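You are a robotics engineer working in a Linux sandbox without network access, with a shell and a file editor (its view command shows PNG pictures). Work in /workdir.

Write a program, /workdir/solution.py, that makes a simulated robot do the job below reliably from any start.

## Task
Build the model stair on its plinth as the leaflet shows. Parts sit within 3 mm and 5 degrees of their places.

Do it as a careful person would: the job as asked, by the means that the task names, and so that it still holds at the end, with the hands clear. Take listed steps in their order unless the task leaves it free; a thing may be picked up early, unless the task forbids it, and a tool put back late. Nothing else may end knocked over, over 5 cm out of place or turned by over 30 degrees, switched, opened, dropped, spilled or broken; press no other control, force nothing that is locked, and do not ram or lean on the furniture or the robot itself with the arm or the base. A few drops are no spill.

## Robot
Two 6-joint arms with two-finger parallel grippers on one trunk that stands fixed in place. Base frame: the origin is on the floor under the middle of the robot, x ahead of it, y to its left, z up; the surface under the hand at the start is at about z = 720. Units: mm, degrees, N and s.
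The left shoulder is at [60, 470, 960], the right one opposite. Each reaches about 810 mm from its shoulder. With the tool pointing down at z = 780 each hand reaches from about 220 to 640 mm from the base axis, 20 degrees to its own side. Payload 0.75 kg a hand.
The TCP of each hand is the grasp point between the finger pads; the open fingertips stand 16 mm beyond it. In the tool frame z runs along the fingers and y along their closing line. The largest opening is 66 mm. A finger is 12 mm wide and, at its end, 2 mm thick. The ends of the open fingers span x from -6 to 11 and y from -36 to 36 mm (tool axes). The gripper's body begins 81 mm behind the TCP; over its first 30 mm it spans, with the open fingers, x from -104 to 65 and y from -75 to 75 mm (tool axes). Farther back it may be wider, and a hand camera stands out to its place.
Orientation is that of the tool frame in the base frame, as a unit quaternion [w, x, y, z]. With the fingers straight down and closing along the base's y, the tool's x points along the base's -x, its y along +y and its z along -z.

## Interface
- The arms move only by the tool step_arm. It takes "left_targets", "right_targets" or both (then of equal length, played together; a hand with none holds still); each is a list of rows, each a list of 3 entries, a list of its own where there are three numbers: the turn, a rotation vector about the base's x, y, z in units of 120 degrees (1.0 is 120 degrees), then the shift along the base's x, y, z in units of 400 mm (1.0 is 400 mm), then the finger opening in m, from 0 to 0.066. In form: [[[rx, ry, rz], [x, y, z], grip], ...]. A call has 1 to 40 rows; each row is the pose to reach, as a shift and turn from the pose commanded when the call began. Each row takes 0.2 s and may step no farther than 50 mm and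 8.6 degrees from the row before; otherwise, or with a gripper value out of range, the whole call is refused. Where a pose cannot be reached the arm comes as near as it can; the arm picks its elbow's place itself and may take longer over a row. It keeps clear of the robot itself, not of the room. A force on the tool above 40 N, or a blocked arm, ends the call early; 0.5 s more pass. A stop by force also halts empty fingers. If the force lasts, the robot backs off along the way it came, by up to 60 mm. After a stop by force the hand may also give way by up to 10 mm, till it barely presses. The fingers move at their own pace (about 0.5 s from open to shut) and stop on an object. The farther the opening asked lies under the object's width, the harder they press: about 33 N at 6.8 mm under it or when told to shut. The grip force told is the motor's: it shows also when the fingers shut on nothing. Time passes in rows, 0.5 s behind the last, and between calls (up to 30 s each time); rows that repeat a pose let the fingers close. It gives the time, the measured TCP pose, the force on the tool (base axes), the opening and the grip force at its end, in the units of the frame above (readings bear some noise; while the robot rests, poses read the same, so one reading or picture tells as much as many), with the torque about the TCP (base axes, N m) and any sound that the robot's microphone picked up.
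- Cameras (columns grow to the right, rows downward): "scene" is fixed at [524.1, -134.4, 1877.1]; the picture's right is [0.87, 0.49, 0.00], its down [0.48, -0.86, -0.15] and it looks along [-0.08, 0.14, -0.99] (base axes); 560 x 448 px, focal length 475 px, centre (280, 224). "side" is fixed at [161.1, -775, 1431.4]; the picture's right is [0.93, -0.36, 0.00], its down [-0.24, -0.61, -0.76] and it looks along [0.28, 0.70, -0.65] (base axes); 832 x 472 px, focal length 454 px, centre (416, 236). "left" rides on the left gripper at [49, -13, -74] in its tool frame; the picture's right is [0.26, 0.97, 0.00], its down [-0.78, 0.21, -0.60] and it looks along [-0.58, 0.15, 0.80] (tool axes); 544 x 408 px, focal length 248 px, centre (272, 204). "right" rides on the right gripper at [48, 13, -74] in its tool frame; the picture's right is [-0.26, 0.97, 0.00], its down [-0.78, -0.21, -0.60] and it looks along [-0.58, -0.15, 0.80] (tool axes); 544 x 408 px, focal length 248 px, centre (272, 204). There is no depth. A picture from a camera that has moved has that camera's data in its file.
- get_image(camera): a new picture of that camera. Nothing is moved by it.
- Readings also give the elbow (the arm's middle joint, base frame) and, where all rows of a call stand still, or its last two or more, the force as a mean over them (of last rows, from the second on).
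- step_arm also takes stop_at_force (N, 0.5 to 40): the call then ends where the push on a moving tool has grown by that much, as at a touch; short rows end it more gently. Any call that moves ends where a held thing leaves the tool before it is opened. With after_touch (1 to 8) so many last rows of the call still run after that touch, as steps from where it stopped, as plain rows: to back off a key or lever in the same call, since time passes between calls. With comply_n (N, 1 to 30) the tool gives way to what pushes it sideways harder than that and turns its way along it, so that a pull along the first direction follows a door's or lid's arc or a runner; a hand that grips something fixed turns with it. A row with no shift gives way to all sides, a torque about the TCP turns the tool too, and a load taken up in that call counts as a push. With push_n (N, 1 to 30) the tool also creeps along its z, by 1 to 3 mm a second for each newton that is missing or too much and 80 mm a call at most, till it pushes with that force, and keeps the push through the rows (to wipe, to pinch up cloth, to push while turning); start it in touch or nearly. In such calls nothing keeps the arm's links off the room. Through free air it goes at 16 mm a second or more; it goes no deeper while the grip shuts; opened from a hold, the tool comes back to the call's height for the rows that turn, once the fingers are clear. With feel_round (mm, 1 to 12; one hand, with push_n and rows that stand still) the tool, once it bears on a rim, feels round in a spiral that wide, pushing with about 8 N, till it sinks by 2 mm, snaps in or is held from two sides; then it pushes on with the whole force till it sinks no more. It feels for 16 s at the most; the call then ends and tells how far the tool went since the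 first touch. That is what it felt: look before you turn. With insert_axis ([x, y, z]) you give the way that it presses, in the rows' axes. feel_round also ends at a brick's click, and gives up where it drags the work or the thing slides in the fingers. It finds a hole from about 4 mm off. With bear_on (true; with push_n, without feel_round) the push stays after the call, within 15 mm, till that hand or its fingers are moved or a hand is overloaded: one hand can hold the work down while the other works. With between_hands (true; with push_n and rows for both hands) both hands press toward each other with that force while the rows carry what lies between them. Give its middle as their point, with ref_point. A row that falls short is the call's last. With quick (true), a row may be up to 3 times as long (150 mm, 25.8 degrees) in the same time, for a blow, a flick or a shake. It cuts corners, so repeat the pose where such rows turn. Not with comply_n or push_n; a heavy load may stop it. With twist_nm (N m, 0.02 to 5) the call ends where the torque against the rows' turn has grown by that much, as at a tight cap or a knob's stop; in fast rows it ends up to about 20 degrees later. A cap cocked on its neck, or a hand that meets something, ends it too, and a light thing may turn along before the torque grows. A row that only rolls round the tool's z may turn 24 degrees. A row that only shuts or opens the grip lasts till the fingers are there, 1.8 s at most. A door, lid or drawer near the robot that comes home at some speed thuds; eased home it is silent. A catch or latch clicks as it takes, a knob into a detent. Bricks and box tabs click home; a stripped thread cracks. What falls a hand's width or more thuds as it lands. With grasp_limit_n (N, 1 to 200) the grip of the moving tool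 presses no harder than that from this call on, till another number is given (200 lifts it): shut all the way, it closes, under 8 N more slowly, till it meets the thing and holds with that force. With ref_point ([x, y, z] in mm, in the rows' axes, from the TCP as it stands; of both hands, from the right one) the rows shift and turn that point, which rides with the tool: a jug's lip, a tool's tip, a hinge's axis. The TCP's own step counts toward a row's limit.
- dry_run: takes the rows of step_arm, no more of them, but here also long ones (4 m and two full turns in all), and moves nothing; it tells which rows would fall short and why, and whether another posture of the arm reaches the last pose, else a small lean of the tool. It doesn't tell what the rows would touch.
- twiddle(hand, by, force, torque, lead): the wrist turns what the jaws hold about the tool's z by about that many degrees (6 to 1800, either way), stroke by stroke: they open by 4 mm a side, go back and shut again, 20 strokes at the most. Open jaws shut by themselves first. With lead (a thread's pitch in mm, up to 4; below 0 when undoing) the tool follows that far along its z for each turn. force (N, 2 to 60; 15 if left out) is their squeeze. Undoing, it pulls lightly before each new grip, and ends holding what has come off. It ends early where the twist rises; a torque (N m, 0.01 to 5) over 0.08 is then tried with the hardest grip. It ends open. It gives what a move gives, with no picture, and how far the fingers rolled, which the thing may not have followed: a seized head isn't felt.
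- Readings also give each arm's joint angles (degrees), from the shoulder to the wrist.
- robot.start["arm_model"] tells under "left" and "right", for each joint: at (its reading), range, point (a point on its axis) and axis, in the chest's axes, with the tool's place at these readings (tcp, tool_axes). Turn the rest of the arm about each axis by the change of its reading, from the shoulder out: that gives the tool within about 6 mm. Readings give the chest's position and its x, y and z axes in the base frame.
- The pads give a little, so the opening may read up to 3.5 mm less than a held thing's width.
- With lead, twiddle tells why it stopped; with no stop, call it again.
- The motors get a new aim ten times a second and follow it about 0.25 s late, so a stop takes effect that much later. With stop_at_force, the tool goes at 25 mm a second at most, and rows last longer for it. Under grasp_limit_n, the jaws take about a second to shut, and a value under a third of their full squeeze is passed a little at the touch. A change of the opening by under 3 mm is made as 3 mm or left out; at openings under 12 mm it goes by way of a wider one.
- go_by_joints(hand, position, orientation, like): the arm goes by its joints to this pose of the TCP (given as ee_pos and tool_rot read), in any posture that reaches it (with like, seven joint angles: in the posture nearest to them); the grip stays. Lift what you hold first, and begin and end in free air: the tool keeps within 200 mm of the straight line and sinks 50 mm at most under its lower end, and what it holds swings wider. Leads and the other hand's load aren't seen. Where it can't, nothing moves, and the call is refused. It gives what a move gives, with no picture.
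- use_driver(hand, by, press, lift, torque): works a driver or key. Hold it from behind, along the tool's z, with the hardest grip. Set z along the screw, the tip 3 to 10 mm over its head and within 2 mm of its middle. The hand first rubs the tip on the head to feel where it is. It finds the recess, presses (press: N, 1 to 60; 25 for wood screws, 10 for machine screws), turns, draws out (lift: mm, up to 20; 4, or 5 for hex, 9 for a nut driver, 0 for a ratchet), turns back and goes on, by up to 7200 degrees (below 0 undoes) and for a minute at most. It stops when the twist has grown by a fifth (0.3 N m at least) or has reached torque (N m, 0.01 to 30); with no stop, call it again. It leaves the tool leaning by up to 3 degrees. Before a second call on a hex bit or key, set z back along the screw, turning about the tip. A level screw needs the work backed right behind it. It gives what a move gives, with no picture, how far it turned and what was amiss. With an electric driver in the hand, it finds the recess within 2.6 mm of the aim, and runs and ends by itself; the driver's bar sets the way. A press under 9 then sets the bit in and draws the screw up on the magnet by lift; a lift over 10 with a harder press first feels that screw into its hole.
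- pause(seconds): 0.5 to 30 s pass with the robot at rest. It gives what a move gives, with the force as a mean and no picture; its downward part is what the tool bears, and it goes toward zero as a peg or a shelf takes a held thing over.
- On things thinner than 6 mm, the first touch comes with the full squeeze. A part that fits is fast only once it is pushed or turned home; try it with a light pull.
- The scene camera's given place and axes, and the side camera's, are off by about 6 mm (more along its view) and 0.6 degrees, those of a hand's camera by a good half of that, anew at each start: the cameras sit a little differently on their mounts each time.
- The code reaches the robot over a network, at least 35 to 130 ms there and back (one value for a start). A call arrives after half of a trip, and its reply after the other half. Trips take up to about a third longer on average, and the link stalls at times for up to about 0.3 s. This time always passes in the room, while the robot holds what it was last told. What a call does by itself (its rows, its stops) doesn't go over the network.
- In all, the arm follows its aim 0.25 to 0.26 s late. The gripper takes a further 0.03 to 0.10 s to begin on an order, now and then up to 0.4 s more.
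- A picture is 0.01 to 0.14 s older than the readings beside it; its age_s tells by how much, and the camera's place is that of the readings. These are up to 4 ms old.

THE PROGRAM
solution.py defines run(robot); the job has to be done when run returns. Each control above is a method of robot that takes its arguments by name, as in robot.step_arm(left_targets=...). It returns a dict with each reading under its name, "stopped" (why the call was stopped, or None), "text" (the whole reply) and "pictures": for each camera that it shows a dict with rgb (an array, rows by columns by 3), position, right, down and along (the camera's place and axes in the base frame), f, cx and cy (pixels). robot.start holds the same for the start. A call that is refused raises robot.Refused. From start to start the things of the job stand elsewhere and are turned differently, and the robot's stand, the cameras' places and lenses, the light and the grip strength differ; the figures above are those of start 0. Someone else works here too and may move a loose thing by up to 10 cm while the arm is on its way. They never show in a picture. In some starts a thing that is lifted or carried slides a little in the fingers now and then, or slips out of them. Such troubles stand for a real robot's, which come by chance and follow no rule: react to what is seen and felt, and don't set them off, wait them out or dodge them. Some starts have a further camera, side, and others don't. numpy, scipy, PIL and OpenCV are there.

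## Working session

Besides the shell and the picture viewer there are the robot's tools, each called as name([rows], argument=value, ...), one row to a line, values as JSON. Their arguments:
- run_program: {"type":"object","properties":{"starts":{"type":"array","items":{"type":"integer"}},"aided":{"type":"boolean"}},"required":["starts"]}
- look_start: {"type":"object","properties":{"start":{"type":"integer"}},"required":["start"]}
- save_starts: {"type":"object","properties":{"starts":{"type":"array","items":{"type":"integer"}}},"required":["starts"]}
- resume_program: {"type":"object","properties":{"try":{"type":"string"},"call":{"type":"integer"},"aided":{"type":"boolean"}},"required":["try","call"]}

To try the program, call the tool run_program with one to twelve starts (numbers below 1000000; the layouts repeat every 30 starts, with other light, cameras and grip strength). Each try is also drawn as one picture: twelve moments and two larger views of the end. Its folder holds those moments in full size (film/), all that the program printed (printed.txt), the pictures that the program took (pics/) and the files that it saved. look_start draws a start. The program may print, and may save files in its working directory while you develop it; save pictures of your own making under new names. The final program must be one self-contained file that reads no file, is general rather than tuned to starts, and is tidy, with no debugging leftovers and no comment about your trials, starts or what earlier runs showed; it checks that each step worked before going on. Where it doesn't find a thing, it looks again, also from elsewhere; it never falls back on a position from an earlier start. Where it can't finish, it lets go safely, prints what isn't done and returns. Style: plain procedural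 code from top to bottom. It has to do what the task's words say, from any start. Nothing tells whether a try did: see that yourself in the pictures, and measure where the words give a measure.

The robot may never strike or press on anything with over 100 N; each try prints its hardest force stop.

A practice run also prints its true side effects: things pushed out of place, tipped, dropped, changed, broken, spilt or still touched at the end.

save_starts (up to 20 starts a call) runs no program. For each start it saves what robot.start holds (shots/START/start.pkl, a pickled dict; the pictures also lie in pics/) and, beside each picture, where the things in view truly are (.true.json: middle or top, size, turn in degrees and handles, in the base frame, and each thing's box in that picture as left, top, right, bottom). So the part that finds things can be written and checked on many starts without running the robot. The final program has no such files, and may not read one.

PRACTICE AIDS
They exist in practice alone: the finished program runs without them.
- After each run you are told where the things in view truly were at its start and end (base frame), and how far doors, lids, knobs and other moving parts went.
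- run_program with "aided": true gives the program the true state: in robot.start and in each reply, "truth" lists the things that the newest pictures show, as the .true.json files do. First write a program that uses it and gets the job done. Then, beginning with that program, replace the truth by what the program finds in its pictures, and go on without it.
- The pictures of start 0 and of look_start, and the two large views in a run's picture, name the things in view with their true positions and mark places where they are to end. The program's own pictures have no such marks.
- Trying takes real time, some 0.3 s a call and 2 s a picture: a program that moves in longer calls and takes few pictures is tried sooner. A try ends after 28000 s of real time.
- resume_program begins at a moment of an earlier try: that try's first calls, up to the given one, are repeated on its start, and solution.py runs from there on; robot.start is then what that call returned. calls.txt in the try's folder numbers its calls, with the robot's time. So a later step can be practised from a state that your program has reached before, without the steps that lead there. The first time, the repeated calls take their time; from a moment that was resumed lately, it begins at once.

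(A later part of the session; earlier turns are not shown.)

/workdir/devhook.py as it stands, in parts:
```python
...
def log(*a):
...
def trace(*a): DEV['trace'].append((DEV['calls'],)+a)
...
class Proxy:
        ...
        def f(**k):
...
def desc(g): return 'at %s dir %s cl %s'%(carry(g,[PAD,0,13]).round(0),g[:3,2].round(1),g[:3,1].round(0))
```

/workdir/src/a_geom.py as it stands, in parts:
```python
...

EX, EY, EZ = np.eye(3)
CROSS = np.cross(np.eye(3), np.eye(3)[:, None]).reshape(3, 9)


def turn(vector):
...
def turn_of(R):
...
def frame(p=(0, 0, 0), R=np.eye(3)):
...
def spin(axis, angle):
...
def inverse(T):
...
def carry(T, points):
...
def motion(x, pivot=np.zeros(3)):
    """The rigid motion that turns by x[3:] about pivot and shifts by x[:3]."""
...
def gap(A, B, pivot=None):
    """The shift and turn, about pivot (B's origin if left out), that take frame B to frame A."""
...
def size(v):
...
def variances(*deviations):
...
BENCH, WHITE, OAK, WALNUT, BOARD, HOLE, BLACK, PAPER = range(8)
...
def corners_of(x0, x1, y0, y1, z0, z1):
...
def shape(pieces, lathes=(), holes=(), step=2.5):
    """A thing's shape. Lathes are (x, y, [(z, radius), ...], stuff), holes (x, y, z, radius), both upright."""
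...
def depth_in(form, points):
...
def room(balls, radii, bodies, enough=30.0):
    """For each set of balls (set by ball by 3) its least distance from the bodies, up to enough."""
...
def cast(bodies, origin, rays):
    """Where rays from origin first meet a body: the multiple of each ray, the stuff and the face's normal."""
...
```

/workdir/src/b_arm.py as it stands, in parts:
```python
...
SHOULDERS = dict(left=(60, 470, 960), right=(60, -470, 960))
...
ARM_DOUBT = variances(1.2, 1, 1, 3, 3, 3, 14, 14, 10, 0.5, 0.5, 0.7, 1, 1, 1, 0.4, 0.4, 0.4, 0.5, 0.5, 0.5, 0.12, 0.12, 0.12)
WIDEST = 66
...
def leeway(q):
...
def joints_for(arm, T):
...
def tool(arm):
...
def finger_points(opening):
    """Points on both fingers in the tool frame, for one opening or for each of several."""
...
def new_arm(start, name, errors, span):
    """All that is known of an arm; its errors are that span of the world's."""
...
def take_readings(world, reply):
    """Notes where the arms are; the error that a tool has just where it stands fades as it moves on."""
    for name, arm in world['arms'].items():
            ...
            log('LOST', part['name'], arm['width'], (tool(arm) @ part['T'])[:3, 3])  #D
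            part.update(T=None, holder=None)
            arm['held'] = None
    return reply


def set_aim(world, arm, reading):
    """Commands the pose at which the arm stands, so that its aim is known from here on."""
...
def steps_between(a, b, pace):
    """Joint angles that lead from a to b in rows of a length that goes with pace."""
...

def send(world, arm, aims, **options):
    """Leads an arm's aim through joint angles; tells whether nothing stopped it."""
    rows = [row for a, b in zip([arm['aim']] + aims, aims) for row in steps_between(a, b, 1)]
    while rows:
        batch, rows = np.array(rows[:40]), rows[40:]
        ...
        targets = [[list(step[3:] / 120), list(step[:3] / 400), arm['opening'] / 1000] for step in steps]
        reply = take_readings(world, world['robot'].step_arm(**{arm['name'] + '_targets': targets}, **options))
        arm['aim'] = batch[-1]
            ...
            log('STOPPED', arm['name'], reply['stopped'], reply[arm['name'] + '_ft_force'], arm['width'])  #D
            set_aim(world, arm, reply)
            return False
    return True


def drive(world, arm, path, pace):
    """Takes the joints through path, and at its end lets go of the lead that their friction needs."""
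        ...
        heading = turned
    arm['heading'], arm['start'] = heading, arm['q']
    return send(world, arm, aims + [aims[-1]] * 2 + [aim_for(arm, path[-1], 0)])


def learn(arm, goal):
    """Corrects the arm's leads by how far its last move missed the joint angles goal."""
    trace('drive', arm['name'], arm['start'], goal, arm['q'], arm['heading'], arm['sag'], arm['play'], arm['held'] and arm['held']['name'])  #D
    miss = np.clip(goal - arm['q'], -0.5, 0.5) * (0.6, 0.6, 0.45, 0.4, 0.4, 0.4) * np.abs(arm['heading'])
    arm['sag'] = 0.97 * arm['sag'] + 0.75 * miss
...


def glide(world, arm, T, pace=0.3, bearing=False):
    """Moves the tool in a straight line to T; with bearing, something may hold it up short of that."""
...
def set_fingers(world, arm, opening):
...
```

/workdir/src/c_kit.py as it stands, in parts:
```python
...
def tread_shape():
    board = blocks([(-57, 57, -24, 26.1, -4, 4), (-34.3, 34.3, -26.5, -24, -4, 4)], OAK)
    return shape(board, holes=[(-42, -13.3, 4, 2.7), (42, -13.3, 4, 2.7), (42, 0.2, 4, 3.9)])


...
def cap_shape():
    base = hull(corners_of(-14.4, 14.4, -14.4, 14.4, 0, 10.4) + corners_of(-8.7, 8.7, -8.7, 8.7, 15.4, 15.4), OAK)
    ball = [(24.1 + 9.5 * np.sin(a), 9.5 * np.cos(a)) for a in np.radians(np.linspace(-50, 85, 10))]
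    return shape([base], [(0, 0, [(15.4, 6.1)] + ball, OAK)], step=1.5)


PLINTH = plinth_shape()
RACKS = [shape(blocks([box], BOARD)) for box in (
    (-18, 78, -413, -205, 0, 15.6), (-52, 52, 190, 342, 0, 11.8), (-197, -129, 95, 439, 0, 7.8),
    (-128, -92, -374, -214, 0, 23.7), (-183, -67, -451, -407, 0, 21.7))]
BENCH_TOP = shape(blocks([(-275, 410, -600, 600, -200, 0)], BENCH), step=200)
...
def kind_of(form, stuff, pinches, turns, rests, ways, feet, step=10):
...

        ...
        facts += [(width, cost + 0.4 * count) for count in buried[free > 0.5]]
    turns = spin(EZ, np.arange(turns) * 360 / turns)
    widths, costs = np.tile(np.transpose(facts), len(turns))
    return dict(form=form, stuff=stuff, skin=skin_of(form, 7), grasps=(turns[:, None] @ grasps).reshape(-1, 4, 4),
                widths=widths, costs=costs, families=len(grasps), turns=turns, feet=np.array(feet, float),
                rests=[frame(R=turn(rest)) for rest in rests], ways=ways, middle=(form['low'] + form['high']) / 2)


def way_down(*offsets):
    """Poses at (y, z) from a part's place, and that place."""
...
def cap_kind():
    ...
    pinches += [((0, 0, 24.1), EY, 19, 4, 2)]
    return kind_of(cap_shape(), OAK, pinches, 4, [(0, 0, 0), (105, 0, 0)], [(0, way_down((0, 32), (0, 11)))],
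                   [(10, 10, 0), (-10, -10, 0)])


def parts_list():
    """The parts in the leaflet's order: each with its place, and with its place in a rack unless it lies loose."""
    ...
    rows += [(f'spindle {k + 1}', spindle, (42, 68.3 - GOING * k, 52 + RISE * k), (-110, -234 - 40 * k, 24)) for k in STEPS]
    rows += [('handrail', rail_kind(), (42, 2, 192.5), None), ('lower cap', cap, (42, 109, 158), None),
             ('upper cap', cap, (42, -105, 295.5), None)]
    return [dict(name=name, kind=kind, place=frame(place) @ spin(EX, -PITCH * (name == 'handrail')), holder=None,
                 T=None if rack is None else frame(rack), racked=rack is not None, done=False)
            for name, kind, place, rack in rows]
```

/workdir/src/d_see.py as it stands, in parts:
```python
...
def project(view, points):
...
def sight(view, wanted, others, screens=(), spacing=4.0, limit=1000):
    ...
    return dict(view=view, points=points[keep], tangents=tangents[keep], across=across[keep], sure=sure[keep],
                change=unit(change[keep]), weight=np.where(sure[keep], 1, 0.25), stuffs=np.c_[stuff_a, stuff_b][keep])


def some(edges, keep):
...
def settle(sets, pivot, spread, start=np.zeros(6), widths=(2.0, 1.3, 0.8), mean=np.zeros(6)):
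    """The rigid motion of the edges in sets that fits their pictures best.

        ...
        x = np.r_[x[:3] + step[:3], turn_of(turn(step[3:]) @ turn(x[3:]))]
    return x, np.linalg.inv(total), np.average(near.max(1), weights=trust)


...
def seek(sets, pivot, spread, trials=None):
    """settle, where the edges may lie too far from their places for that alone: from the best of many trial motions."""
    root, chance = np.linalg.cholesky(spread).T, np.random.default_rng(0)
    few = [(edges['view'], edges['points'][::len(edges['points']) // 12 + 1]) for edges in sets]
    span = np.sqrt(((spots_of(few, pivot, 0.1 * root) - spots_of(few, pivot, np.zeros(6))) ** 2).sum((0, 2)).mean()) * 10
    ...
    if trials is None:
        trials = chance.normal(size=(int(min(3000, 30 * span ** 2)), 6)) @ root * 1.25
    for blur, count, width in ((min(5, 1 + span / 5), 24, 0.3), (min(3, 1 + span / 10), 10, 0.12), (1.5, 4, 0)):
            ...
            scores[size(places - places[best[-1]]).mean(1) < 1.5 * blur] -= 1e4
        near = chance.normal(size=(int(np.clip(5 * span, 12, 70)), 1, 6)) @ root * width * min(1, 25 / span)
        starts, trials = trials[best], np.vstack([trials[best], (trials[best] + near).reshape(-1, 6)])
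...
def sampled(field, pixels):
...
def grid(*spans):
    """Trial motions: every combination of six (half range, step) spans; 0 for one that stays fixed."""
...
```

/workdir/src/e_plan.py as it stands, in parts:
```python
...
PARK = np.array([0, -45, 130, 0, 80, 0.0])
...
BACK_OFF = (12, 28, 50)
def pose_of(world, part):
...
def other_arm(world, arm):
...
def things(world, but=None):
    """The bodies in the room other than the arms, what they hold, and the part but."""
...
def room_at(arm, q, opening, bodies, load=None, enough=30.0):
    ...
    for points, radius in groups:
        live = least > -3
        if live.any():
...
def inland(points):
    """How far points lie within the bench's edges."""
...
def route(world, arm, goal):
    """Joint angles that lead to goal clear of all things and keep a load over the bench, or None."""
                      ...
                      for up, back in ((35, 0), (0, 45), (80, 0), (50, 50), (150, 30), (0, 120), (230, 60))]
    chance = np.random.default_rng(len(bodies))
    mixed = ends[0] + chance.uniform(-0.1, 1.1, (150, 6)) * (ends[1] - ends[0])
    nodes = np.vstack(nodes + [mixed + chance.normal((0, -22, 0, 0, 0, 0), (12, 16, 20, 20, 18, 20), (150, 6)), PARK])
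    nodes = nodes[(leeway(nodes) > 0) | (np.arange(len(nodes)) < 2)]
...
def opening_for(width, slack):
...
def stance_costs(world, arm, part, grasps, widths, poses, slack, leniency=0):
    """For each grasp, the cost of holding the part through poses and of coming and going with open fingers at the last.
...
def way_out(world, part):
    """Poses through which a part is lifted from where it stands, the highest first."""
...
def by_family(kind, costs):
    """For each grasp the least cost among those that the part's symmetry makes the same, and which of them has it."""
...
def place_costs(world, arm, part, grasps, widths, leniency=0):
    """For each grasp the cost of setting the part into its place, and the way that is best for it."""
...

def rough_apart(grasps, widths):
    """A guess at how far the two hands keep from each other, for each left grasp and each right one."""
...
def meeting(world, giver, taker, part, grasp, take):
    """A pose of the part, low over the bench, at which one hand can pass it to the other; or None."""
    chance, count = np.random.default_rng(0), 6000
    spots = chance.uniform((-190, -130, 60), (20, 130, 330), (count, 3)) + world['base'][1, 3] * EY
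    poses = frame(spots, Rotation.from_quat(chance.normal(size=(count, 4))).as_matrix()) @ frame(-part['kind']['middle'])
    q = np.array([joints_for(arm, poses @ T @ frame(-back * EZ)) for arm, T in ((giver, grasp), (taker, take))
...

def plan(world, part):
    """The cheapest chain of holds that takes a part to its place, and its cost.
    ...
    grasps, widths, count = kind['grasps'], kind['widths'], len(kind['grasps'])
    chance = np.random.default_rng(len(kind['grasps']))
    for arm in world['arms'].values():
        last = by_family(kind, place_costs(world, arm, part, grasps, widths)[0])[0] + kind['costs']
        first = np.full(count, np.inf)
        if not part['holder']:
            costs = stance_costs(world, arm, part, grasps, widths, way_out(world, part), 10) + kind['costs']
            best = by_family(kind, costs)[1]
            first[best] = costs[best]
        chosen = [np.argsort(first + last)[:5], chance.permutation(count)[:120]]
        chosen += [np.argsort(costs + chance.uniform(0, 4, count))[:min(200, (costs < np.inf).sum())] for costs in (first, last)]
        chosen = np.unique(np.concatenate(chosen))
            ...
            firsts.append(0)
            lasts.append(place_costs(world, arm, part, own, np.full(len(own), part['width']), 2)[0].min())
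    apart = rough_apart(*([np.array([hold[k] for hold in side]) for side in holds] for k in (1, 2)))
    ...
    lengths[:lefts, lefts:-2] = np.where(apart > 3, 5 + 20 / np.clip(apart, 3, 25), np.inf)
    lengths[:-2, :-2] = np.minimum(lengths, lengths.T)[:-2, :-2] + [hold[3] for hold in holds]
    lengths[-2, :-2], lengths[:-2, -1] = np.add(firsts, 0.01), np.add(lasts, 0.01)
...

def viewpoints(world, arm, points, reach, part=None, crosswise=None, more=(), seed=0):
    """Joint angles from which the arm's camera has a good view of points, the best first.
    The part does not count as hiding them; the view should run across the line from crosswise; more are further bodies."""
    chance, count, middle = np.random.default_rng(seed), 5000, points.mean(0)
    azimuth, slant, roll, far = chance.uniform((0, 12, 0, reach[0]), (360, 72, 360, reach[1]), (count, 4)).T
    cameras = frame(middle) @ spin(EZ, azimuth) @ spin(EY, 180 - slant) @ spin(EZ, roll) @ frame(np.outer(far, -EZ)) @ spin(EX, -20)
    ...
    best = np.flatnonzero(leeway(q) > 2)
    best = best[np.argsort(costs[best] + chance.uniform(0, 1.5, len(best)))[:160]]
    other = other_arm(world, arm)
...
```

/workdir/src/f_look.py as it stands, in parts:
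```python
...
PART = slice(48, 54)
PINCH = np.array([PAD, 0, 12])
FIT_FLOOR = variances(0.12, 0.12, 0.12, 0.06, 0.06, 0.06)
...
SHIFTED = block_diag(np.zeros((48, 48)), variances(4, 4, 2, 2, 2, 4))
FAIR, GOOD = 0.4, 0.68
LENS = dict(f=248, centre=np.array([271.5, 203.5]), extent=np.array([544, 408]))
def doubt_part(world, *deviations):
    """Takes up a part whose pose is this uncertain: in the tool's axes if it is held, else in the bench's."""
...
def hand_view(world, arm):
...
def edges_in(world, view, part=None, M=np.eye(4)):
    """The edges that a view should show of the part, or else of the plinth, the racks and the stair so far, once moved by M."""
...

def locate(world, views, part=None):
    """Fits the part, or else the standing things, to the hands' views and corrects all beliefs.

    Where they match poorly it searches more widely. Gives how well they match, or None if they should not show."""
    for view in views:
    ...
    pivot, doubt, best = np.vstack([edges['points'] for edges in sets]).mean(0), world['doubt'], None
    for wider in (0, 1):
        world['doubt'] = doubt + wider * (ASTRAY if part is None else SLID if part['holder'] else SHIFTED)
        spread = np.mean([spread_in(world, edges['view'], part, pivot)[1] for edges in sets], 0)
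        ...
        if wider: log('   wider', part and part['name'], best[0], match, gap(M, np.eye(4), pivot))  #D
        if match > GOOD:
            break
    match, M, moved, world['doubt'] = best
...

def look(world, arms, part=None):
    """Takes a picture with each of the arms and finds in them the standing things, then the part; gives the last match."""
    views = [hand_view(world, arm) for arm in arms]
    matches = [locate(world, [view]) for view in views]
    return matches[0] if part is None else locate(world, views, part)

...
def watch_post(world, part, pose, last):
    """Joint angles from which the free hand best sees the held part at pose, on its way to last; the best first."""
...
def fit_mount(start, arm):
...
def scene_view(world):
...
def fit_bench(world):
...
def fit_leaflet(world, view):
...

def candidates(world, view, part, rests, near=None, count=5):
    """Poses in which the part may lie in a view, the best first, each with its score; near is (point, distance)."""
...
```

View /workdir/tmp/a.png

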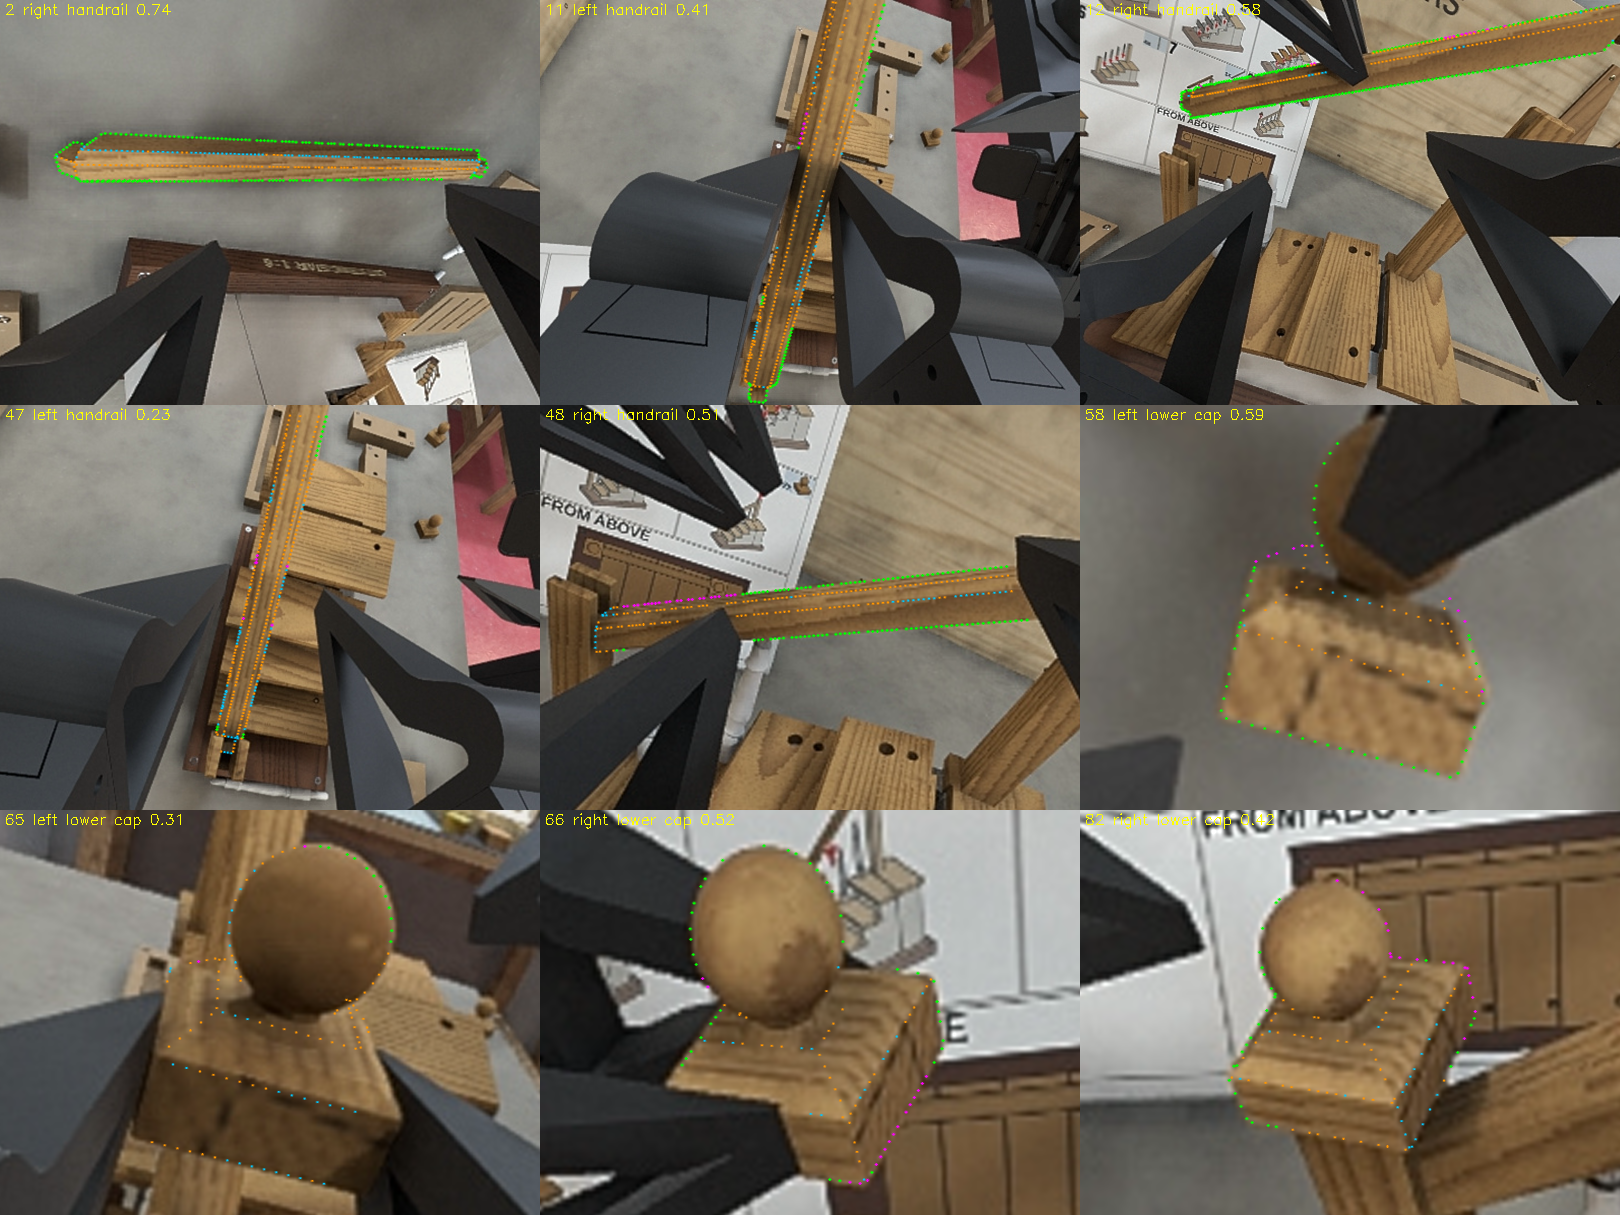

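```bash
cd /workdir && mkdir -p old/v2 && cp src/*.py devhook.py old/v2/ && python3 - <<'E'
def edit(p,*pairs):
    s=open(p).read()
    for a,b in pairs:
        assert s.count(a)==1,(p,s.count(a),a)
        s=s.replace(a,b)
    open(p,'w').write(s)
edit('src/a_geom.py',
("EX, EY, EZ = np.eye(3)\n","EX, EY, EZ = np.eye(3)\nCHANCE = np.random.default_rng(0)\n"))
edit('src/b_arm.py',
("""            part.update(T=None, holder=None)
""","""            part.update(T=None, last=(tool(arm) @ part['T'])[:3, 3], holder=None, rests=part['kind']['rests'])
"""),
('''    """Notes where the arms are; the error that a tool has just where it stands fades as it moves on."""''',
'''    """Notes where the arms are and what they have lost; the error that a tool has just where it stands fades as it moves on."""'''),
('''def send(world, arm, aims, **options):
    """Leads an arm's aim through joint angles; tells whether nothing stopped it."""
    rows = [row for a, b in zip([arm['aim']] + aims, aims) for row in steps_between(a, b, 1)]
''','''def send(world, arm, aims):
    """Leads an arm's aim through joint angles; tells whether it got there with all that it held."""
    rows, held = [row for a, b in zip([arm['aim']] + aims, aims) for row in steps_between(a, b, 1)], arm['held']
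'''),
("**{arm['name'] + '_targets': targets}, **options))","**{arm['name'] + '_targets': targets}))"),
("""            set_aim(world, arm, reply)
            return False
    return True""","""            set_aim(world, arm, reply)
        if reply['stopped'] or arm['held'] is not held:
            return False
    return True"""),
("    arm['heading'], arm['start'] = heading, arm['q']\n","    arm['heading'] = heading\n"),
("    trace('drive', arm['name'], arm['start'], goal, arm['q'], arm['heading'], arm['sag'], arm['play'], arm['held'] and arm['held']['name'])  #D\n",""),
)
edit('src/c_kit.py',
("""    return shape(board, holes=[(-42, -13.3, 4, 2.7), (42, -13.3, 4, 2.7), (42, 0.2, 4, 3.9)])""",
"""    return shape(board, holes=[(x, y, z, r) for x, y, r in ((-42, -13.3, 2.7), (42, -13.3, 2.7), (42, 0.2, 3.9)) for z in (4, -4)])"""),
("corners_of(-8.7, 8.7, -8.7, 8.7, 15.4, 15.4), OAK)","corners_of(-10.5, 10.5, -10.5, 10.5, 14, 14), OAK)"),
("np.linspace(-50, 85, 10))]","np.linspace(-62, 85, 11))]"),
("[(15.4, 6.1)] + ball","[(14, 4.5)] + ball"),
("(42, 109, 158)","(42, 109, 155)"),("(42, -105, 295.5)","(42, -105, 292.5)"),
("[(0, way_down((0, 32), (0, 11)))]","[(0, way_down((0, 34), (0, 10)))]"),
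("(42, 2, 192.5)","(42, 2, 193.2)"),
("""    turns = spin(EZ, np.arange(turns) * 360 / turns)
""","""    turns, middle = spin(EZ, np.arange(turns) * 360 / turns), (form['low'] + form['high']) / 2
    rests = frame(R=turn(np.array(rests))) @ frame(-middle)
    rests = frame(np.outer(carry(rests, form['corners'])[..., 2].min(1), -EZ)) @ rests
"""),
("rests=[frame(R=turn(rest)) for rest in rests], ways=ways, middle=(form['low'] + form['high']) / 2)","rests=rests, ways=ways, middle=middle)"),
("""                 T=None if rack is None else frame(rack), racked=rack is not None, done=False)""",
"""                 T=None if rack is None else frame(rack), racked=rack is not None, done=False, rests=kind['rests'][:1],
                 last=np.array(rack or (-160, 0, 0)))"""),
)
edit('src/d_see.py',
("""weight=np.where(sure[keep], 1, 0.25), stuffs=np.c_[stuff_a, stuff_b][keep])""","""weight=np.where(sure[keep], 1, 0.25), rim=inner[keep] == HOLE)"""),
("""    return x, np.linalg.inv(total), np.average(near.max(1), weights=trust)""","""    return x, np.linalg.inv(total), near.max(1) @ trust / np.where(trust < 1, trust / 2, trust).sum()"""),
("    root, chance = np.linalg.cholesky(spread).T, np.random.default_rng(0)\n","    root = np.linalg.cholesky(spread).T\n"),
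("trials = chance.normal(size=(int(min","trials = CHANCE.normal(size=(int(min"),
("near = chance.normal","near = CHANCE.normal"),
)
edit('src/e_plan.py',
("    chance = np.random.default_rng(len(bodies))\n",""),
("ends[0] + chance.uniform","ends[0] + CHANCE.uniform"),("mixed + chance.normal","mixed + CHANCE.normal"),
("    chance, count = np.random.default_rng(0), 6000\n    spots = chance.uniform","    count = 6000\n    spots = CHANCE.uniform"),
("chance.normal(size=(count, 4))","CHANCE.normal(size=(count, 4))"),
("    chance = np.random.default_rng(len(kind['grasps']))\n",""),
("chance.permutation","CHANCE.permutation"),("costs + chance.uniform(0, 4","costs + CHANCE.uniform(0, 4"),
("def plan(world, part):","def plan(world, part, leniency=0, whim=0):"),
("""a part that is in a hand already begins with that.\"\"\"""","""a part that is in a hand already begins with that.
    Whim is added to the costs at random, so that a new try goes about it differently.\"\"\""""),
("place_costs(world, arm, part, grasps, widths)[0])[0] + kind['costs']","place_costs(world, arm, part, grasps, widths, leniency)[0])[0] + kind['costs']"),
("way_out(world, part), 10) + kind['costs']\n","way_out(world, part), 10 - 2 * leniency, leniency)\n            costs += kind['costs'] + CHANCE.uniform(0, whim, count)\n"),
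("+ [hold[3] for hold in holds]","+ CHANCE.uniform(0, whim, len(holds)) + [hold[3] for hold in holds]"),
("part['width']), 2)[0].min())","part['width']), leniency + 2)[0].min())"),
("def viewpoints(world, arm, points, reach, part=None, crosswise=None, more=(), seed=0):","def viewpoints(world, arm, points, reach, part=None, crosswise=None, more=()):"),
("    chance, count, middle = np.random.default_rng(seed), 5000, points.mean(0)","    count, middle = 5000, points.mean(0)"),
("chance.uniform((0, 12, 0,","CHANCE.uniform((0, 12, 0,"),("chance.uniform(0, 1.5","CHANCE.uniform(0, 1.5"),
("live = least > -3","live = least > -5"),
("def viewpoints(","""def resting_place(world, part):
    \"\"\"A free and handy spot on the bench where the held part can be laid down, or None.\"\"\"
    arm, kind, count = world['arms'][part['holder']], part['kind'], 3000
    spots, grasp = CHANCE.uniform((-215, -400, 0), (-90, 400, 0), (count, 3)), inverse(part['T'])
    poses = frame(spots) @ spin(EZ, CHANCE.uniform(0, 360, count)) @ kind['rests'][CHANCE.integers(len(kind['rests']), size=count)]
    poses = poses[leeway(joints_for(arm, poses @ grasp)) > 0][:600]
    if len(poses):
        skins = carry(poses, kind['skin'][::3])
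        free = np.minimum(room(skins, 0, [body for body in things(world) if body[0] is not BENCH_TOP], 60), inland(skins).min(1))
        costs = stance_costs(world, arm, part, np.tile(grasp, (len(poses), 1, 1)), np.full(len(poses), part['width']),
                             [frame(40 * EZ) @ poses, poses], 8, 2)
        costs += 150 / np.maximum(free, 0.01) + np.abs(poses[:, 1, 3] - world['base'][1, 3]) / 150 + 2 * (poses[:, 2, 2] < 0.9)
        if costs.min() < 50:
            return poses[costs.argmin()]


def viewpoints("""),
)
s=open('src/f_look.py').read()
s=s[:s.index('def candidates(')]+'''def draped(world, part, T):
    """The pose in which the part would come to rest on what lies under it, if let down from above T."""
    kind = part['kind']
    middle, reach = carry(T, kind['middle']), size(kind['middle'] - kind['form']['low']) + 4
    plan_view = np.stack(np.meshgrid(*[np.arange(-reach, reach, 2)] * 2, indexing='ij'), -1)
    rays = np.c_[plan_view.reshape(-1, 2), np.full(plan_view.size // 2, -1e5)]
    heights = 1e5 * (1 - cast(things(world, part), middle * (1, 1, 0) + 1e5 * EZ, rays)[0]).reshape(plan_view.shape[:2])
    tilts = grid(0, 0, 0, (45, 3), (45, 3), 0)
    poses = motion(tilts, middle) @ T
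    points = carry(poses, kind['skin'])
    cells = np.clip(np.round((points - middle + reach)[..., :2] / 2).astype(int), 0, len(heights) - 1)
    lifts = (heights[cells[..., 0], cells[..., 1]] - points[..., 2]).max(1)
    best = (lifts + 0.04 * size(tilts)).argmin()
    return frame(lifts[best] * EZ) @ poses[best]


def candidates(world, view, part, near=None, count=5):
    """Poses in which the part may lie in a view, the best first, each with its score; near is (point, distance)."""
    kind, (like, new, ground) = part['kind'], traces_of(world, view, part)
    weights = new[::2, ::2] ** 2 * (1 if near is None else size((ground - near[0])[..., :2]) < near[1])
    if weights.sum() < 2:
        return []
    inner = CHANCE.uniform(kind['form']['low'], kind['form']['high'], (600, 3))
    inner, colour, found = inner[depth_in(kind['form'], inner) > 0.5][:50], 0.3 * like + 0.7 * new, []
    for rest in part['rests']:
        points = carry(rest, inner)
        seeds = ground.reshape(-1, 3)[CHANCE.choice(weights.size, 6000, p=(weights / weights.sum()).ravel())]
        poses = frame(seeds) @ spin(EZ, CHANCE.uniform(0, 360, 6000)) @ frame(-CHANCE.choice(points, 6000) * (1, 1, 0))
        for step in (4, 2, 0):
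            pixels = project(view, carry(poses, points))[0]
            scores, best = sampled(colour, pixels).mean(1), []
            left = scores.copy()
            for _ in range(4 * count if step else count):
                best.append(left.argmax())
                left[size(pixels - pixels[best[-1]]).mean(1) < 0.15 * size(np.ptp(pixels[best[-1]], axis=0))] -= 1
            scores, poses = scores[best], poses[best]
            if step:
                jitter = motion(CHANCE.normal(size=(60, 6)) * step * (1, 1, 0, 0, 0, 1))
                poses = np.vstack([poses, (poses[:, None] @ jitter).reshape(-1, 4, 4)])
        found += [(score, pose @ rest) for score, pose in zip(scores, poses) if score > 0.25]
    found = [T for _, T in sorted(found, key=lambda entry: -entry[0])[:2 * count]]
    found += [motion(180 * np.eye(6)[5], carry(T, kind['middle'])) @ T for T in found[:len(part['rests'])]]
    results, kept, yaw = [], part['T'], 12 if size(kind['middle'] - kind['form']['low']) < 35 else 3
    for T in found:
        eye, seen_at = view['T'][:3, 3], carry(T, kind['middle'])
        along = (carry(draped(world, part, T), kind['middle'])[2] - eye[2]) / (seen_at[2] - eye[2])
        T = draped(world, part, frame((seen_at - eye) * (along - 1)) @ T)
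        tilt = 0.5 + 0.3 * np.degrees(np.arccos(min(1, (part['rests'][:, 2, :3] @ T[2, :3]).max())))
        for spread in (variances(5, 5, 1 + tilt / 2, tilt, tilt, yaw), variances(1.5, 1.5, 1, tilt, tilt, 2)):
            part['T'] = T
            edges, pivot, match = edges_in(world, view, part), carry(T, kind['middle']), 0
            if len(edges['points']) > 5:
                x, _, match = seek([edges], pivot, spread)
                T = motion(x, pivot) @ T
        if match and edges['rim'].any() and 'arm' in view:
            match *= 0.6 + 0.5 * settle([some(edges, edges['rim'])], pivot, FIT_FLOOR, x, (0.8,), x)[2]
        results.append((match * sampled(colour, project(view, carry(T[None], inner))[0]).mean(), T))
    part['T'] = kept
    return sorted(results, key=lambda entry: -entry[0])
'''
open('src/f_look.py','w').write(s)
edit('src/f_look.py',
("def locate(world, views, part=None):","def locate(world, views, part=None, enough=GOOD):"),
("Where they match poorly it searches","Where they don't match well enough it searches"),
("    for wider in (0, 1):\n","    for wider, enough in ((0, enough), (1, FAIR + 0.1), (7, 0))[:2 if part is None else 3]:\n"),
("        if match > GOOD:\n","        if best[0] > enough:\n"),
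("def look(world, arms, part=None):","def look(world, arms, part=None, enough=GOOD):"),
("matches = [locate(world, [view]) for view in views]","matches = [locate(world, [view], None, enough) for view in views]"),
("else locate(world, views, part)","else locate(world, views, part, enough)"),
("FAIR, GOOD = 0.4, 0.68","FAIR, GOOD = 0.42, 0.7"),
)
E
cat > src/g_job.py <<'E'
# ---------------------------------------------------------------- handling the parts

IN_HAND = (1, 0.3, 1, 0.8, 1.5, 0.8)


def travel(world, arm, *goals):
    """Takes an arm to the first of these sets of joint angles that it can get to, round whatever is in the way."""
    for goal in (goals * 2)[:3]:
        path = route(world, arm, goal)
        log('travel', arm['name'], goal.round(0), None if path is None else len(path))  #D
        if path is not None:
            arm['sag'], arm['play'] = 0.5 * arm['sag'], 0.8 * arm['play']
            arrived = drive(world, arm, path, 0.8)
            learn(arm, goal if arrived else arm['q'])
            return arrived
    return False


def park(world, arm):
    return np.abs(arm['q'] - PARK).max() < 8 or travel(world, arm, PARK)


def steer(world, arm, T, within):
    """Brings the tool to T, again and again until the fingertips are within that many mm of their place."""
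    for _ in range(3):
        if size(carry(tool(arm), PINCH) - carry(T, PINCH)) < within:
            break
        if not glide(world, arm, T):
            return False
    return True


def back_away(world, arm):
    return glide(world, arm, tool(arm) @ frame(-BACK_OFF[-1] * EZ), pace=0.25)


def let_go(world, part, T):
    """Opens the hand that holds the part, which is then taken to be at T, and draws it back."""
    arm = world['arms'][part['holder']]
    part.update(T=T, holder=None, last=T[:3, 3])
    arm['held'] = None
    set_fingers(world, arm, opening_for(part['width'], 7))
    back_away(world, arm)
    set_fingers(world, arm, opening_for(part['width'], 20))


def calibrate(world, arm):
    """Looks at the plinth and the racks from several sides until the arm's errors are known."""
    side, good = 1 if arm['name'] == 'left' else -1, 0
    for spot in ((-60, 200, 10), (0, 0, 30), (-60, 200, 10), (0, 280, 20), (0, 60, 20), (-100, 300, 10), (0, 100, 20)):
        points = np.multiply(spot, (1, side, 1)) + np.array(corners_of(-70, 70, -90, 90, 20, 20))
        far, last = ((230, 300), tool(arm)[:3, 3]) if good else ((330, 380), None)
        if good < 4 and travel(world, arm, *viewpoints(world, arm, points, far, crosswise=last)):
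            good += (look(world, [arm]) or 0) > FAIR
    log('calibrated', arm['name'], good, arm['errors'])  #D
    return park(world, arm) and good > 1


def face(world, points, far, part=None, crosswise=None):
    """Brings an empty hand's camera to where it sees points well from about that far; gives the arm, or None."""
    for arm in sorted(world['arms'].values(), key=lambda arm: size(arm['base'][:3, 3] - points.mean(0))):
        park(world, other_arm(world, arm))
        if travel(world, arm, *viewpoints(world, arm, points, (far, far + 90), part, crosswise)):
            set_fingers(world, arm, WIDEST)
            return arm


def close_up(world, part, crosswise=None):
    points = carry(part['T'], part['kind']['skin'][::4])
    return face(world, points, 130 + size(np.ptp(points, axis=0)) / 3, part, crosswise)


def steady_view(world, arm):
    """A hand's view, with the camera's frame corrected by the standing things in it."""
    view = hand_view(world, arm)
    locate(world, [view])
    return dict(view, T=tool(arm) @ arm['mount'])


def inspect(world, part, T):
    """Looks closely for the part near the pose T; one that has fallen must be seen alike from a second side."""
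    part['T'], kind = T, part['kind']
    arm = close_up(world, part)
    view = arm and steady_view(world, arm)
    found = view and candidates(world, view, part, (carry(T, kind['middle']), size(kind['middle'] - kind['form']['low']) + 25))
    log('inspect', part['name'], found and np.array([f[0] for f in found[:6]]), found and gap(found[0][1], np.eye(4), found[0][1][:3, 3])[3:], found and found[0][1][:3, 3])  #D
    if found and found[0][0] > 0.25:
        part['T'], loose = found[0][1], 0.5 if len(part['rests']) == 1 else 3
        doubt_part(world, 1.5, 1.5, loose, 2 * loose, 2 * loose, 2)
        locate(world, [view], part)
        arm = loose > 1 and close_up(world, part, view['T'][:3, 3])
        if not arm or (look(world, [arm], part) or 0) > FAIR:
            return True
    part['T'] = None
    return False


def find(world, part):
    """Finds a loose part: where it was, else by the scene camera, else by looking all over the bench with the hands."""
    if part['T'] is not None and inspect(world, part, part['T']):
        return True
    for arm in world['arms'].values():
        park(world, arm)
    found = candidates(world, scene_view(world), part, count=3)
    log('scene', part['name'], [(round(f[0], 2), f[1][:3, 3].round()) for f in found[:4]])  #D
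    if any(inspect(world, part, T) for score, T in found[:2] if score > 0.1):
        return True
    part['rests'] = part['kind']['rests']
    spots = sorted(grid((110, 110), (420, 210), 0, 0, 0, 0)[:, :3] - 50 * EX, key=lambda spot: size(spot - part['last']))
    for spot in [part['last'] * (1, 1, 0.3)] + spots[:9]:
        arm = face(world, spot + np.array(corners_of(-80, 80, -80, 80, 10, 10)), 260)
        found = candidates(world, steady_view(world, arm), part, count=3) if arm else []
        log('sweep', part['name'], spot, [(round(f[0], 2), f[1][:3, 3].round()) for f in found[:4]])  #D
        if found and found[0][0] > 0.2 and inspect(world, part, found[0][1]):
            return True
    return False


def close_on(world, part, arm, grasp, width):
    """Brings open fingers round the part, looking on the way, and shuts them. Gives the part's pose in the hand, or None."""
    if not part['holder']:
        park(world, other_arm(world, arm))
    planned, others = pose_of(world, part), things(world, part)
    slack = next((s for s in (10, 7) if room(carry(planned @ grasp, finger_points(width + s))[None], 0, others) > 0.7), 5)
    set_fingers(world, arm, opening_for(width, slack))
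    if not travel(world, arm, joints_for(arm, planned @ grasp @ frame(-BACK_OFF[-1] * EZ))) or part['T'] is None:
        return None
    doubt_part(world, *(IN_HAND if part['holder'] else (0.5, 0.5, 0.3, 0.5, 0.5, 0.6)))
    for back, within in ((22, 1.5), (12, 1.5), (0, 1.2)):
        match = look(world, [arm], part, GOOD if back > 12 else FAIR) if back else None
        unseen = match is not None and match < 0.3 and not part['racked']
        if unseen or not steer(world, arm, pose_of(world, part) @ grasp @ frame(-back * EZ), within) or part['T'] is None:
            back_away(world, arm)
            return None
    log('  seen', part['name'], gap(pose_of(world, part), planned))  #D
    pose = pose_of(world, part)
    set_fingers(world, arm, 0)
    log('  closed', arm['width'], 'for', width, 'tool moved', gap(tool(arm), pose @ grasp))  #D
    part['racked'] = False
    if not max(0.8, width - 4.5) < arm['width'] < width + 2:
        set_fingers(world, arm, opening_for(width, slack))
        back_away(world, arm)
        return None
    slide = gap(inverse(tool(arm)) @ pose, inverse(grasp), PINCH)
    return motion(slide * (1, 0, 1, 0, 1, 0), PINCH) @ inverse(grasp)


def take(world, part, hold):
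    """Picks the part up or takes it from the other hand."""
    arm, grasp, width, pose = hold
    giver, given = world['arms'].get(part['holder']), part.get('width')
    if giver and not (park(world, arm) and part['holder'] and travel(world, giver, joints_for(giver, pose @ inverse(part['T'])))):
        return False
    rise = 0 if giver else way_out(world, part)[0][2, 3] - part['T'][2, 3]
    T = close_on(world, part, arm, grasp, width)
    if T is None:
        return False
    part.update(T=T, holder=arm['name'], width=width)
    arm['held'] = part
    if giver:
        giver['held'] = None
        set_fingers(world, giver, opening_for(given, 12))
        back_away(world, giver)
    else:
        glide(world, arm, frame(rise * EZ) @ tool(arm), 0.15)
    if part['holder']:
        doubt_part(world, *IN_HAND)
        match = look(world, [arm], part)
        log('  in hand', match, gap(part['T'], inverse(grasp), PINCH), arm['width'])  #D
    return part['holder'] is not None


def set_down(world, part):
    """Lays the held part on a free spot of the bench."""
    arm, pose = world['arms'][part['holder']], resting_place(world, part)
    log('SET DOWN', part['name'], None if pose is None else (pose[:3, 3], turn_of(pose)))  #D
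    if pose is None:
        return False
    goal = pose @ inverse(part['T'])
    park(world, other_arm(world, arm))
    if not (travel(world, arm, joints_for(arm, frame(40 * EZ) @ goal)) and glide(world, arm, frame(-2 * EZ) @ goal, 0.1, True)):
        return False
    let_go(world, part, pose)
    if pose[2, 2] < 0.9:
        part['rests'] = part['kind']['rests']
    return True


def height_over(world, part, pose):
    """How far the highest of the part's feet is above where it would be at pose."""
    return (carry(pose_of(world, part), part['kind']['feet']) - carry(pose, part['kind']['feet']))[:, 2].max()


def lower_in(world, part, eyes, above, goal):
    """Lowers the held part through above to goal in short steps; where it is held up, it slides about, bearing lightly."""
    arm, aside, stuck, top = eyes[0], np.zeros(3), 0, above[2, 3] - goal[2, 3]
    height = held_up = height_over(world, part, goal)

    def aim(level):
        return frame(aside) @ motion(gap(above, goal) * level / top, goal[:3, 3]) @ goal @ inverse(part['T'])

    for _ in range(45):
        step = 7 if stuck == 0 else 4 if stuck % 5 else -3
        if not glide(world, arm, aim(max(height - step, -2.5)), 0.06, True):
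            return False
        if stuck % 3 == 0:
            world['doubt'][PART, PART] += variances(0.4, 0.1, 0.4, 0.3, 0.7, 0.3)
            look(world, eyes, part, FAIR + 0.05)
        before, height = height, height_over(world, part, goal)
        log('  lower', before, '->', height, 'off', gap(pose_of(world, part), goal), 'aside', aside[:2])  #D
        if stuck == 0 or height < held_up - 2.5:
            held_up, stuck = height, int(height > before - step / 2)
        else:
            stuck += 1
            aside = CHANCE.normal(size=3) * min(0.06 * stuck, 0.7) * (1, 1, 0)
        if height < (2.6 if stuck else 1):
            return True
        if stuck > 20:
            break
    glide(world, arm, aim(top))
    return False


def seated(world, part, eyes):
    """Looks whether a part that was let go sits in its place; where that isn't clear, again from other sides."""
    for enough in (0.5, 0.45, 0.35):
        part['T'] = part['place']
        doubt_part(world, 0.6, 0.6, 1, 0.7, 0.7, 0.7)
        match = (look(world, eyes, part) if eyes else None) or 0
        off = gap(part['T'], part['place'], carry(part['place'], part['kind']['middle']))
        log('PUT', part['name'], match, off)  #D
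        if match > enough and size(off[:3]) < 2.2 and size(off[3:]) < 3.5:
            part['T'] = part['place']
            return True
        part['racked'] = match > 0.5
        if enough > 0.35:
            eyes = [arm for arm in [close_up(world, part, tool(eyes[-1])[:3, 3] if eyes else None)] if arm]
    if not part['racked']:
        part.update(T=None, rests=part['kind']['rests'])
    return False


def put(world, part, leniency):
    """Sets the held part into its place, watched by the other hand, and lets go."""
    arm, kind = world['arms'][part['holder']], part['kind']
    watcher, widths = other_arm(world, arm), np.full(len(kind['turns']), part['width'])
    costs, ways = place_costs(world, arm, part, kind['turns'] @ inverse(part['T']), widths, leniency + 2)
    part['T'] = part['T'] @ inverse(kind['turns'][costs.argmin()])
    first, *between, above, goal = [part['place'] @ pose for pose in kind['ways'][ways[costs.argmin()]][1]]
    if not (park(world, watcher) and part['holder'] and travel(world, arm, joints_for(arm, first @ inverse(part['T'])))):
        return False
    posts = watch_post(world, part, above, goal)
    set_fingers(world, watcher, WIDEST)
    eyes = [arm, watcher] if travel(world, watcher, *posts) else [arm]
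    if not part['holder']:
        return False
    doubt_part(world, *IN_HAND)
    for pose in between + [frame(8 * EZ) @ above, above]:
        match = look(world, eyes, part)
        log('  at', match, gap(pose_of(world, part), part['place']))  #D
        if (match or 0) < 0.3 or not glide(world, arm, pose @ inverse(part['T']), 0.1):
            return False
    if not lower_in(world, part, eyes, above, goal):
        if part['holder']:
            glide(world, arm, first @ inverse(part['T']))
        return False
    let_go(world, part, part['place'])
    return seated(world, part, eyes)


def choose_among_twins(world, part):
    """Of the loose parts that are just like this one, gives it the one that is easiest to bring."""
    twins = [p for p in world['parts'] if p['kind'] is part['kind'] and not (p['done'] or p['racked'] or p['T'] is None)]
    if len(twins) > 1:
        best = min(twins, key=lambda twin: plan(dict(world, parts=[p for p in world['parts'] if p is not twin]),
                                                dict(twin, place=part['place']))[1])
        for key in ('T', 'last', 'rests'):
            part[key], best[key] = best[key], part[key]


def build_in(world, part):
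    """Does whatever it takes to get one part into its place."""
    choose_among_twins(world, part)
    setbacks, was_lost = 0, False
    while setbacks < 9 and not part['done']:
        if not (part['holder'] or part['racked'] or find(world, part)):
            setbacks += 4
            continue
        for leniency in (0, 1.5, 3):
            holds, cost = plan(world, part, leniency, min(setbacks, 3))
            if holds:
                break
        log('PLAN', part['name'], setbacks, leniency, cost, holds and ' -> '.join(h[0]['name'] + ' ' + desc(h[1]) for h in holds))  #D
        if not holds or (part['holder'] and setbacks // 1 in (3, 6)):
            part['racked'] = False
            setbacks += 1 if part['holder'] and set_down(world, part) else 3
        elif part['holder'] and len(holds) == 1:
            part['done'] = put(world, part, leniency)
            setbacks += 1
        else:
            setbacks += 0.125 if take(world, part, holds[bool(part['holder'])]) else 1
    return part['done']


def clear_early(world, part):
    """Moves a loose part to a handier spot if the stair would be in the way of picking it up when its turn comes."""
    for leniency in (0, 1.5, 3, 3):
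        turn_comes = [p['name'] for p in world['parts']].index(part['name'])
        later = [dict(p, T=p['place']) for p in world['parts'][:turn_comes]] + world['parts'][turn_comes:]
        if part['T'] is None or easiest_pick(dict(world, parts=later), part, 0)[1] < 6 or not find(world, part):
            return
        hold, cost = easiest_pick(world, part, leniency)
        log('EARLY', part['name'], leniency, cost, hold[0]['name'], desc(hold[1]))  #D
        if cost < np.inf and take(world, part, hold):
            any(set_down(world, part) for _ in range(3) if part['holder'])


def survey(world):
    """Parks the arms, finds the bench and the loose parts, and calibrates both arms."""
    for arm in world['arms'].values():
        fit_mount(world['robot'].start, arm)
        set_aim(world, arm, world['robot'].start)
        drive(world, arm, [PARK], 0.8)
    if not any(fit_bench(world) for _ in range(3)):
        return False
    view = scene_view(world)
    fit_leaflet(world, view)
    for part in world['parts']:
        if part['T'] is None:
            found = candidates(world, view, part, count=3)
            part['T'] = found[0][1] if found and found[0][0] > 0.15 else None
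            log('survey', part['name'], np.array([f[0] for f in found]), found and (found[0][1][:3, 3], turn_of(found[0][1])))  #D
    return all([calibrate(world, arm) for arm in world['arms'].values()])


def new_world(robot):
    errors = np.zeros(54)
    arms = {name: new_arm(robot.start, name, errors, slice(24 * k, 24 * k + 24)) for k, name in enumerate(SHOULDERS)}
    return dict(robot=robot, errors=errors, doubt=block_diag(ARM_DOUBT, ARM_DOUBT, np.eye(6)), parts=parts_list(),
                arms=arms, fixed=[(form, np.eye(4)) for form in [PLINTH] + RACKS])


def run(robot):
    world = new_world(robot)
    if survey(world):
        for part in world['parts'][-3:]:
            clear_early(world, part)
        for part in world['parts']:
            if not (part['done'] or build_in(world, part)):
                break
        for arm in world['arms'].values():
            any(set_down(world, arm['held']) for _ in range(3) if arm['held'])
        for arm in world['arms'].values():
            park(world, arm)
    missing = [part['name'] for part in world['parts'] if not part['done']]
    print('Not done: ' + ', '.join(missing) if missing else 'The stair is built.')
E
python3 - <<'E'
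p='/workdir/src/e_plan.py';s=open(p).read()
s=s.replace('''def rough_apart(''','''def pick_costs(world, arm, part, leniency):
    """For each grasp the cost of picking the part up with it."""
    kind = part['kind']
    return kind['costs'] + stance_costs(world, arm, part, kind['grasps'], kind['widths'], way_out(world, part),
                                        10 - 1.7 * leniency, leniency)


def easiest_pick(world, part, leniency):
    """The hold with which a part is most easily picked up, and its cost."""
    arms, kind = list(world['arms'].values()), part['kind']
    costs = np.array([pick_costs(world, arm, part, leniency) for arm in arms])
    side, best = np.unravel_index(costs.argmin(), costs.shape)
    return (arms[side], kind['grasps'][best], kind['widths'][best], part['T']), costs.min()


def rough_apart(''')
a=s.index("            costs = stance_costs(world, arm, part, grasps, widths, way_out");b=s.index("            best = by_family(kind, costs)[1]")
s=s[:a]+"            costs = pick_costs(world, arm, part, leniency) + CHANCE.uniform(0, whim, count)\n"+s[b:]
open(p,'w').write(s)
E
python3 build.py
```

```text
1799 lines
```

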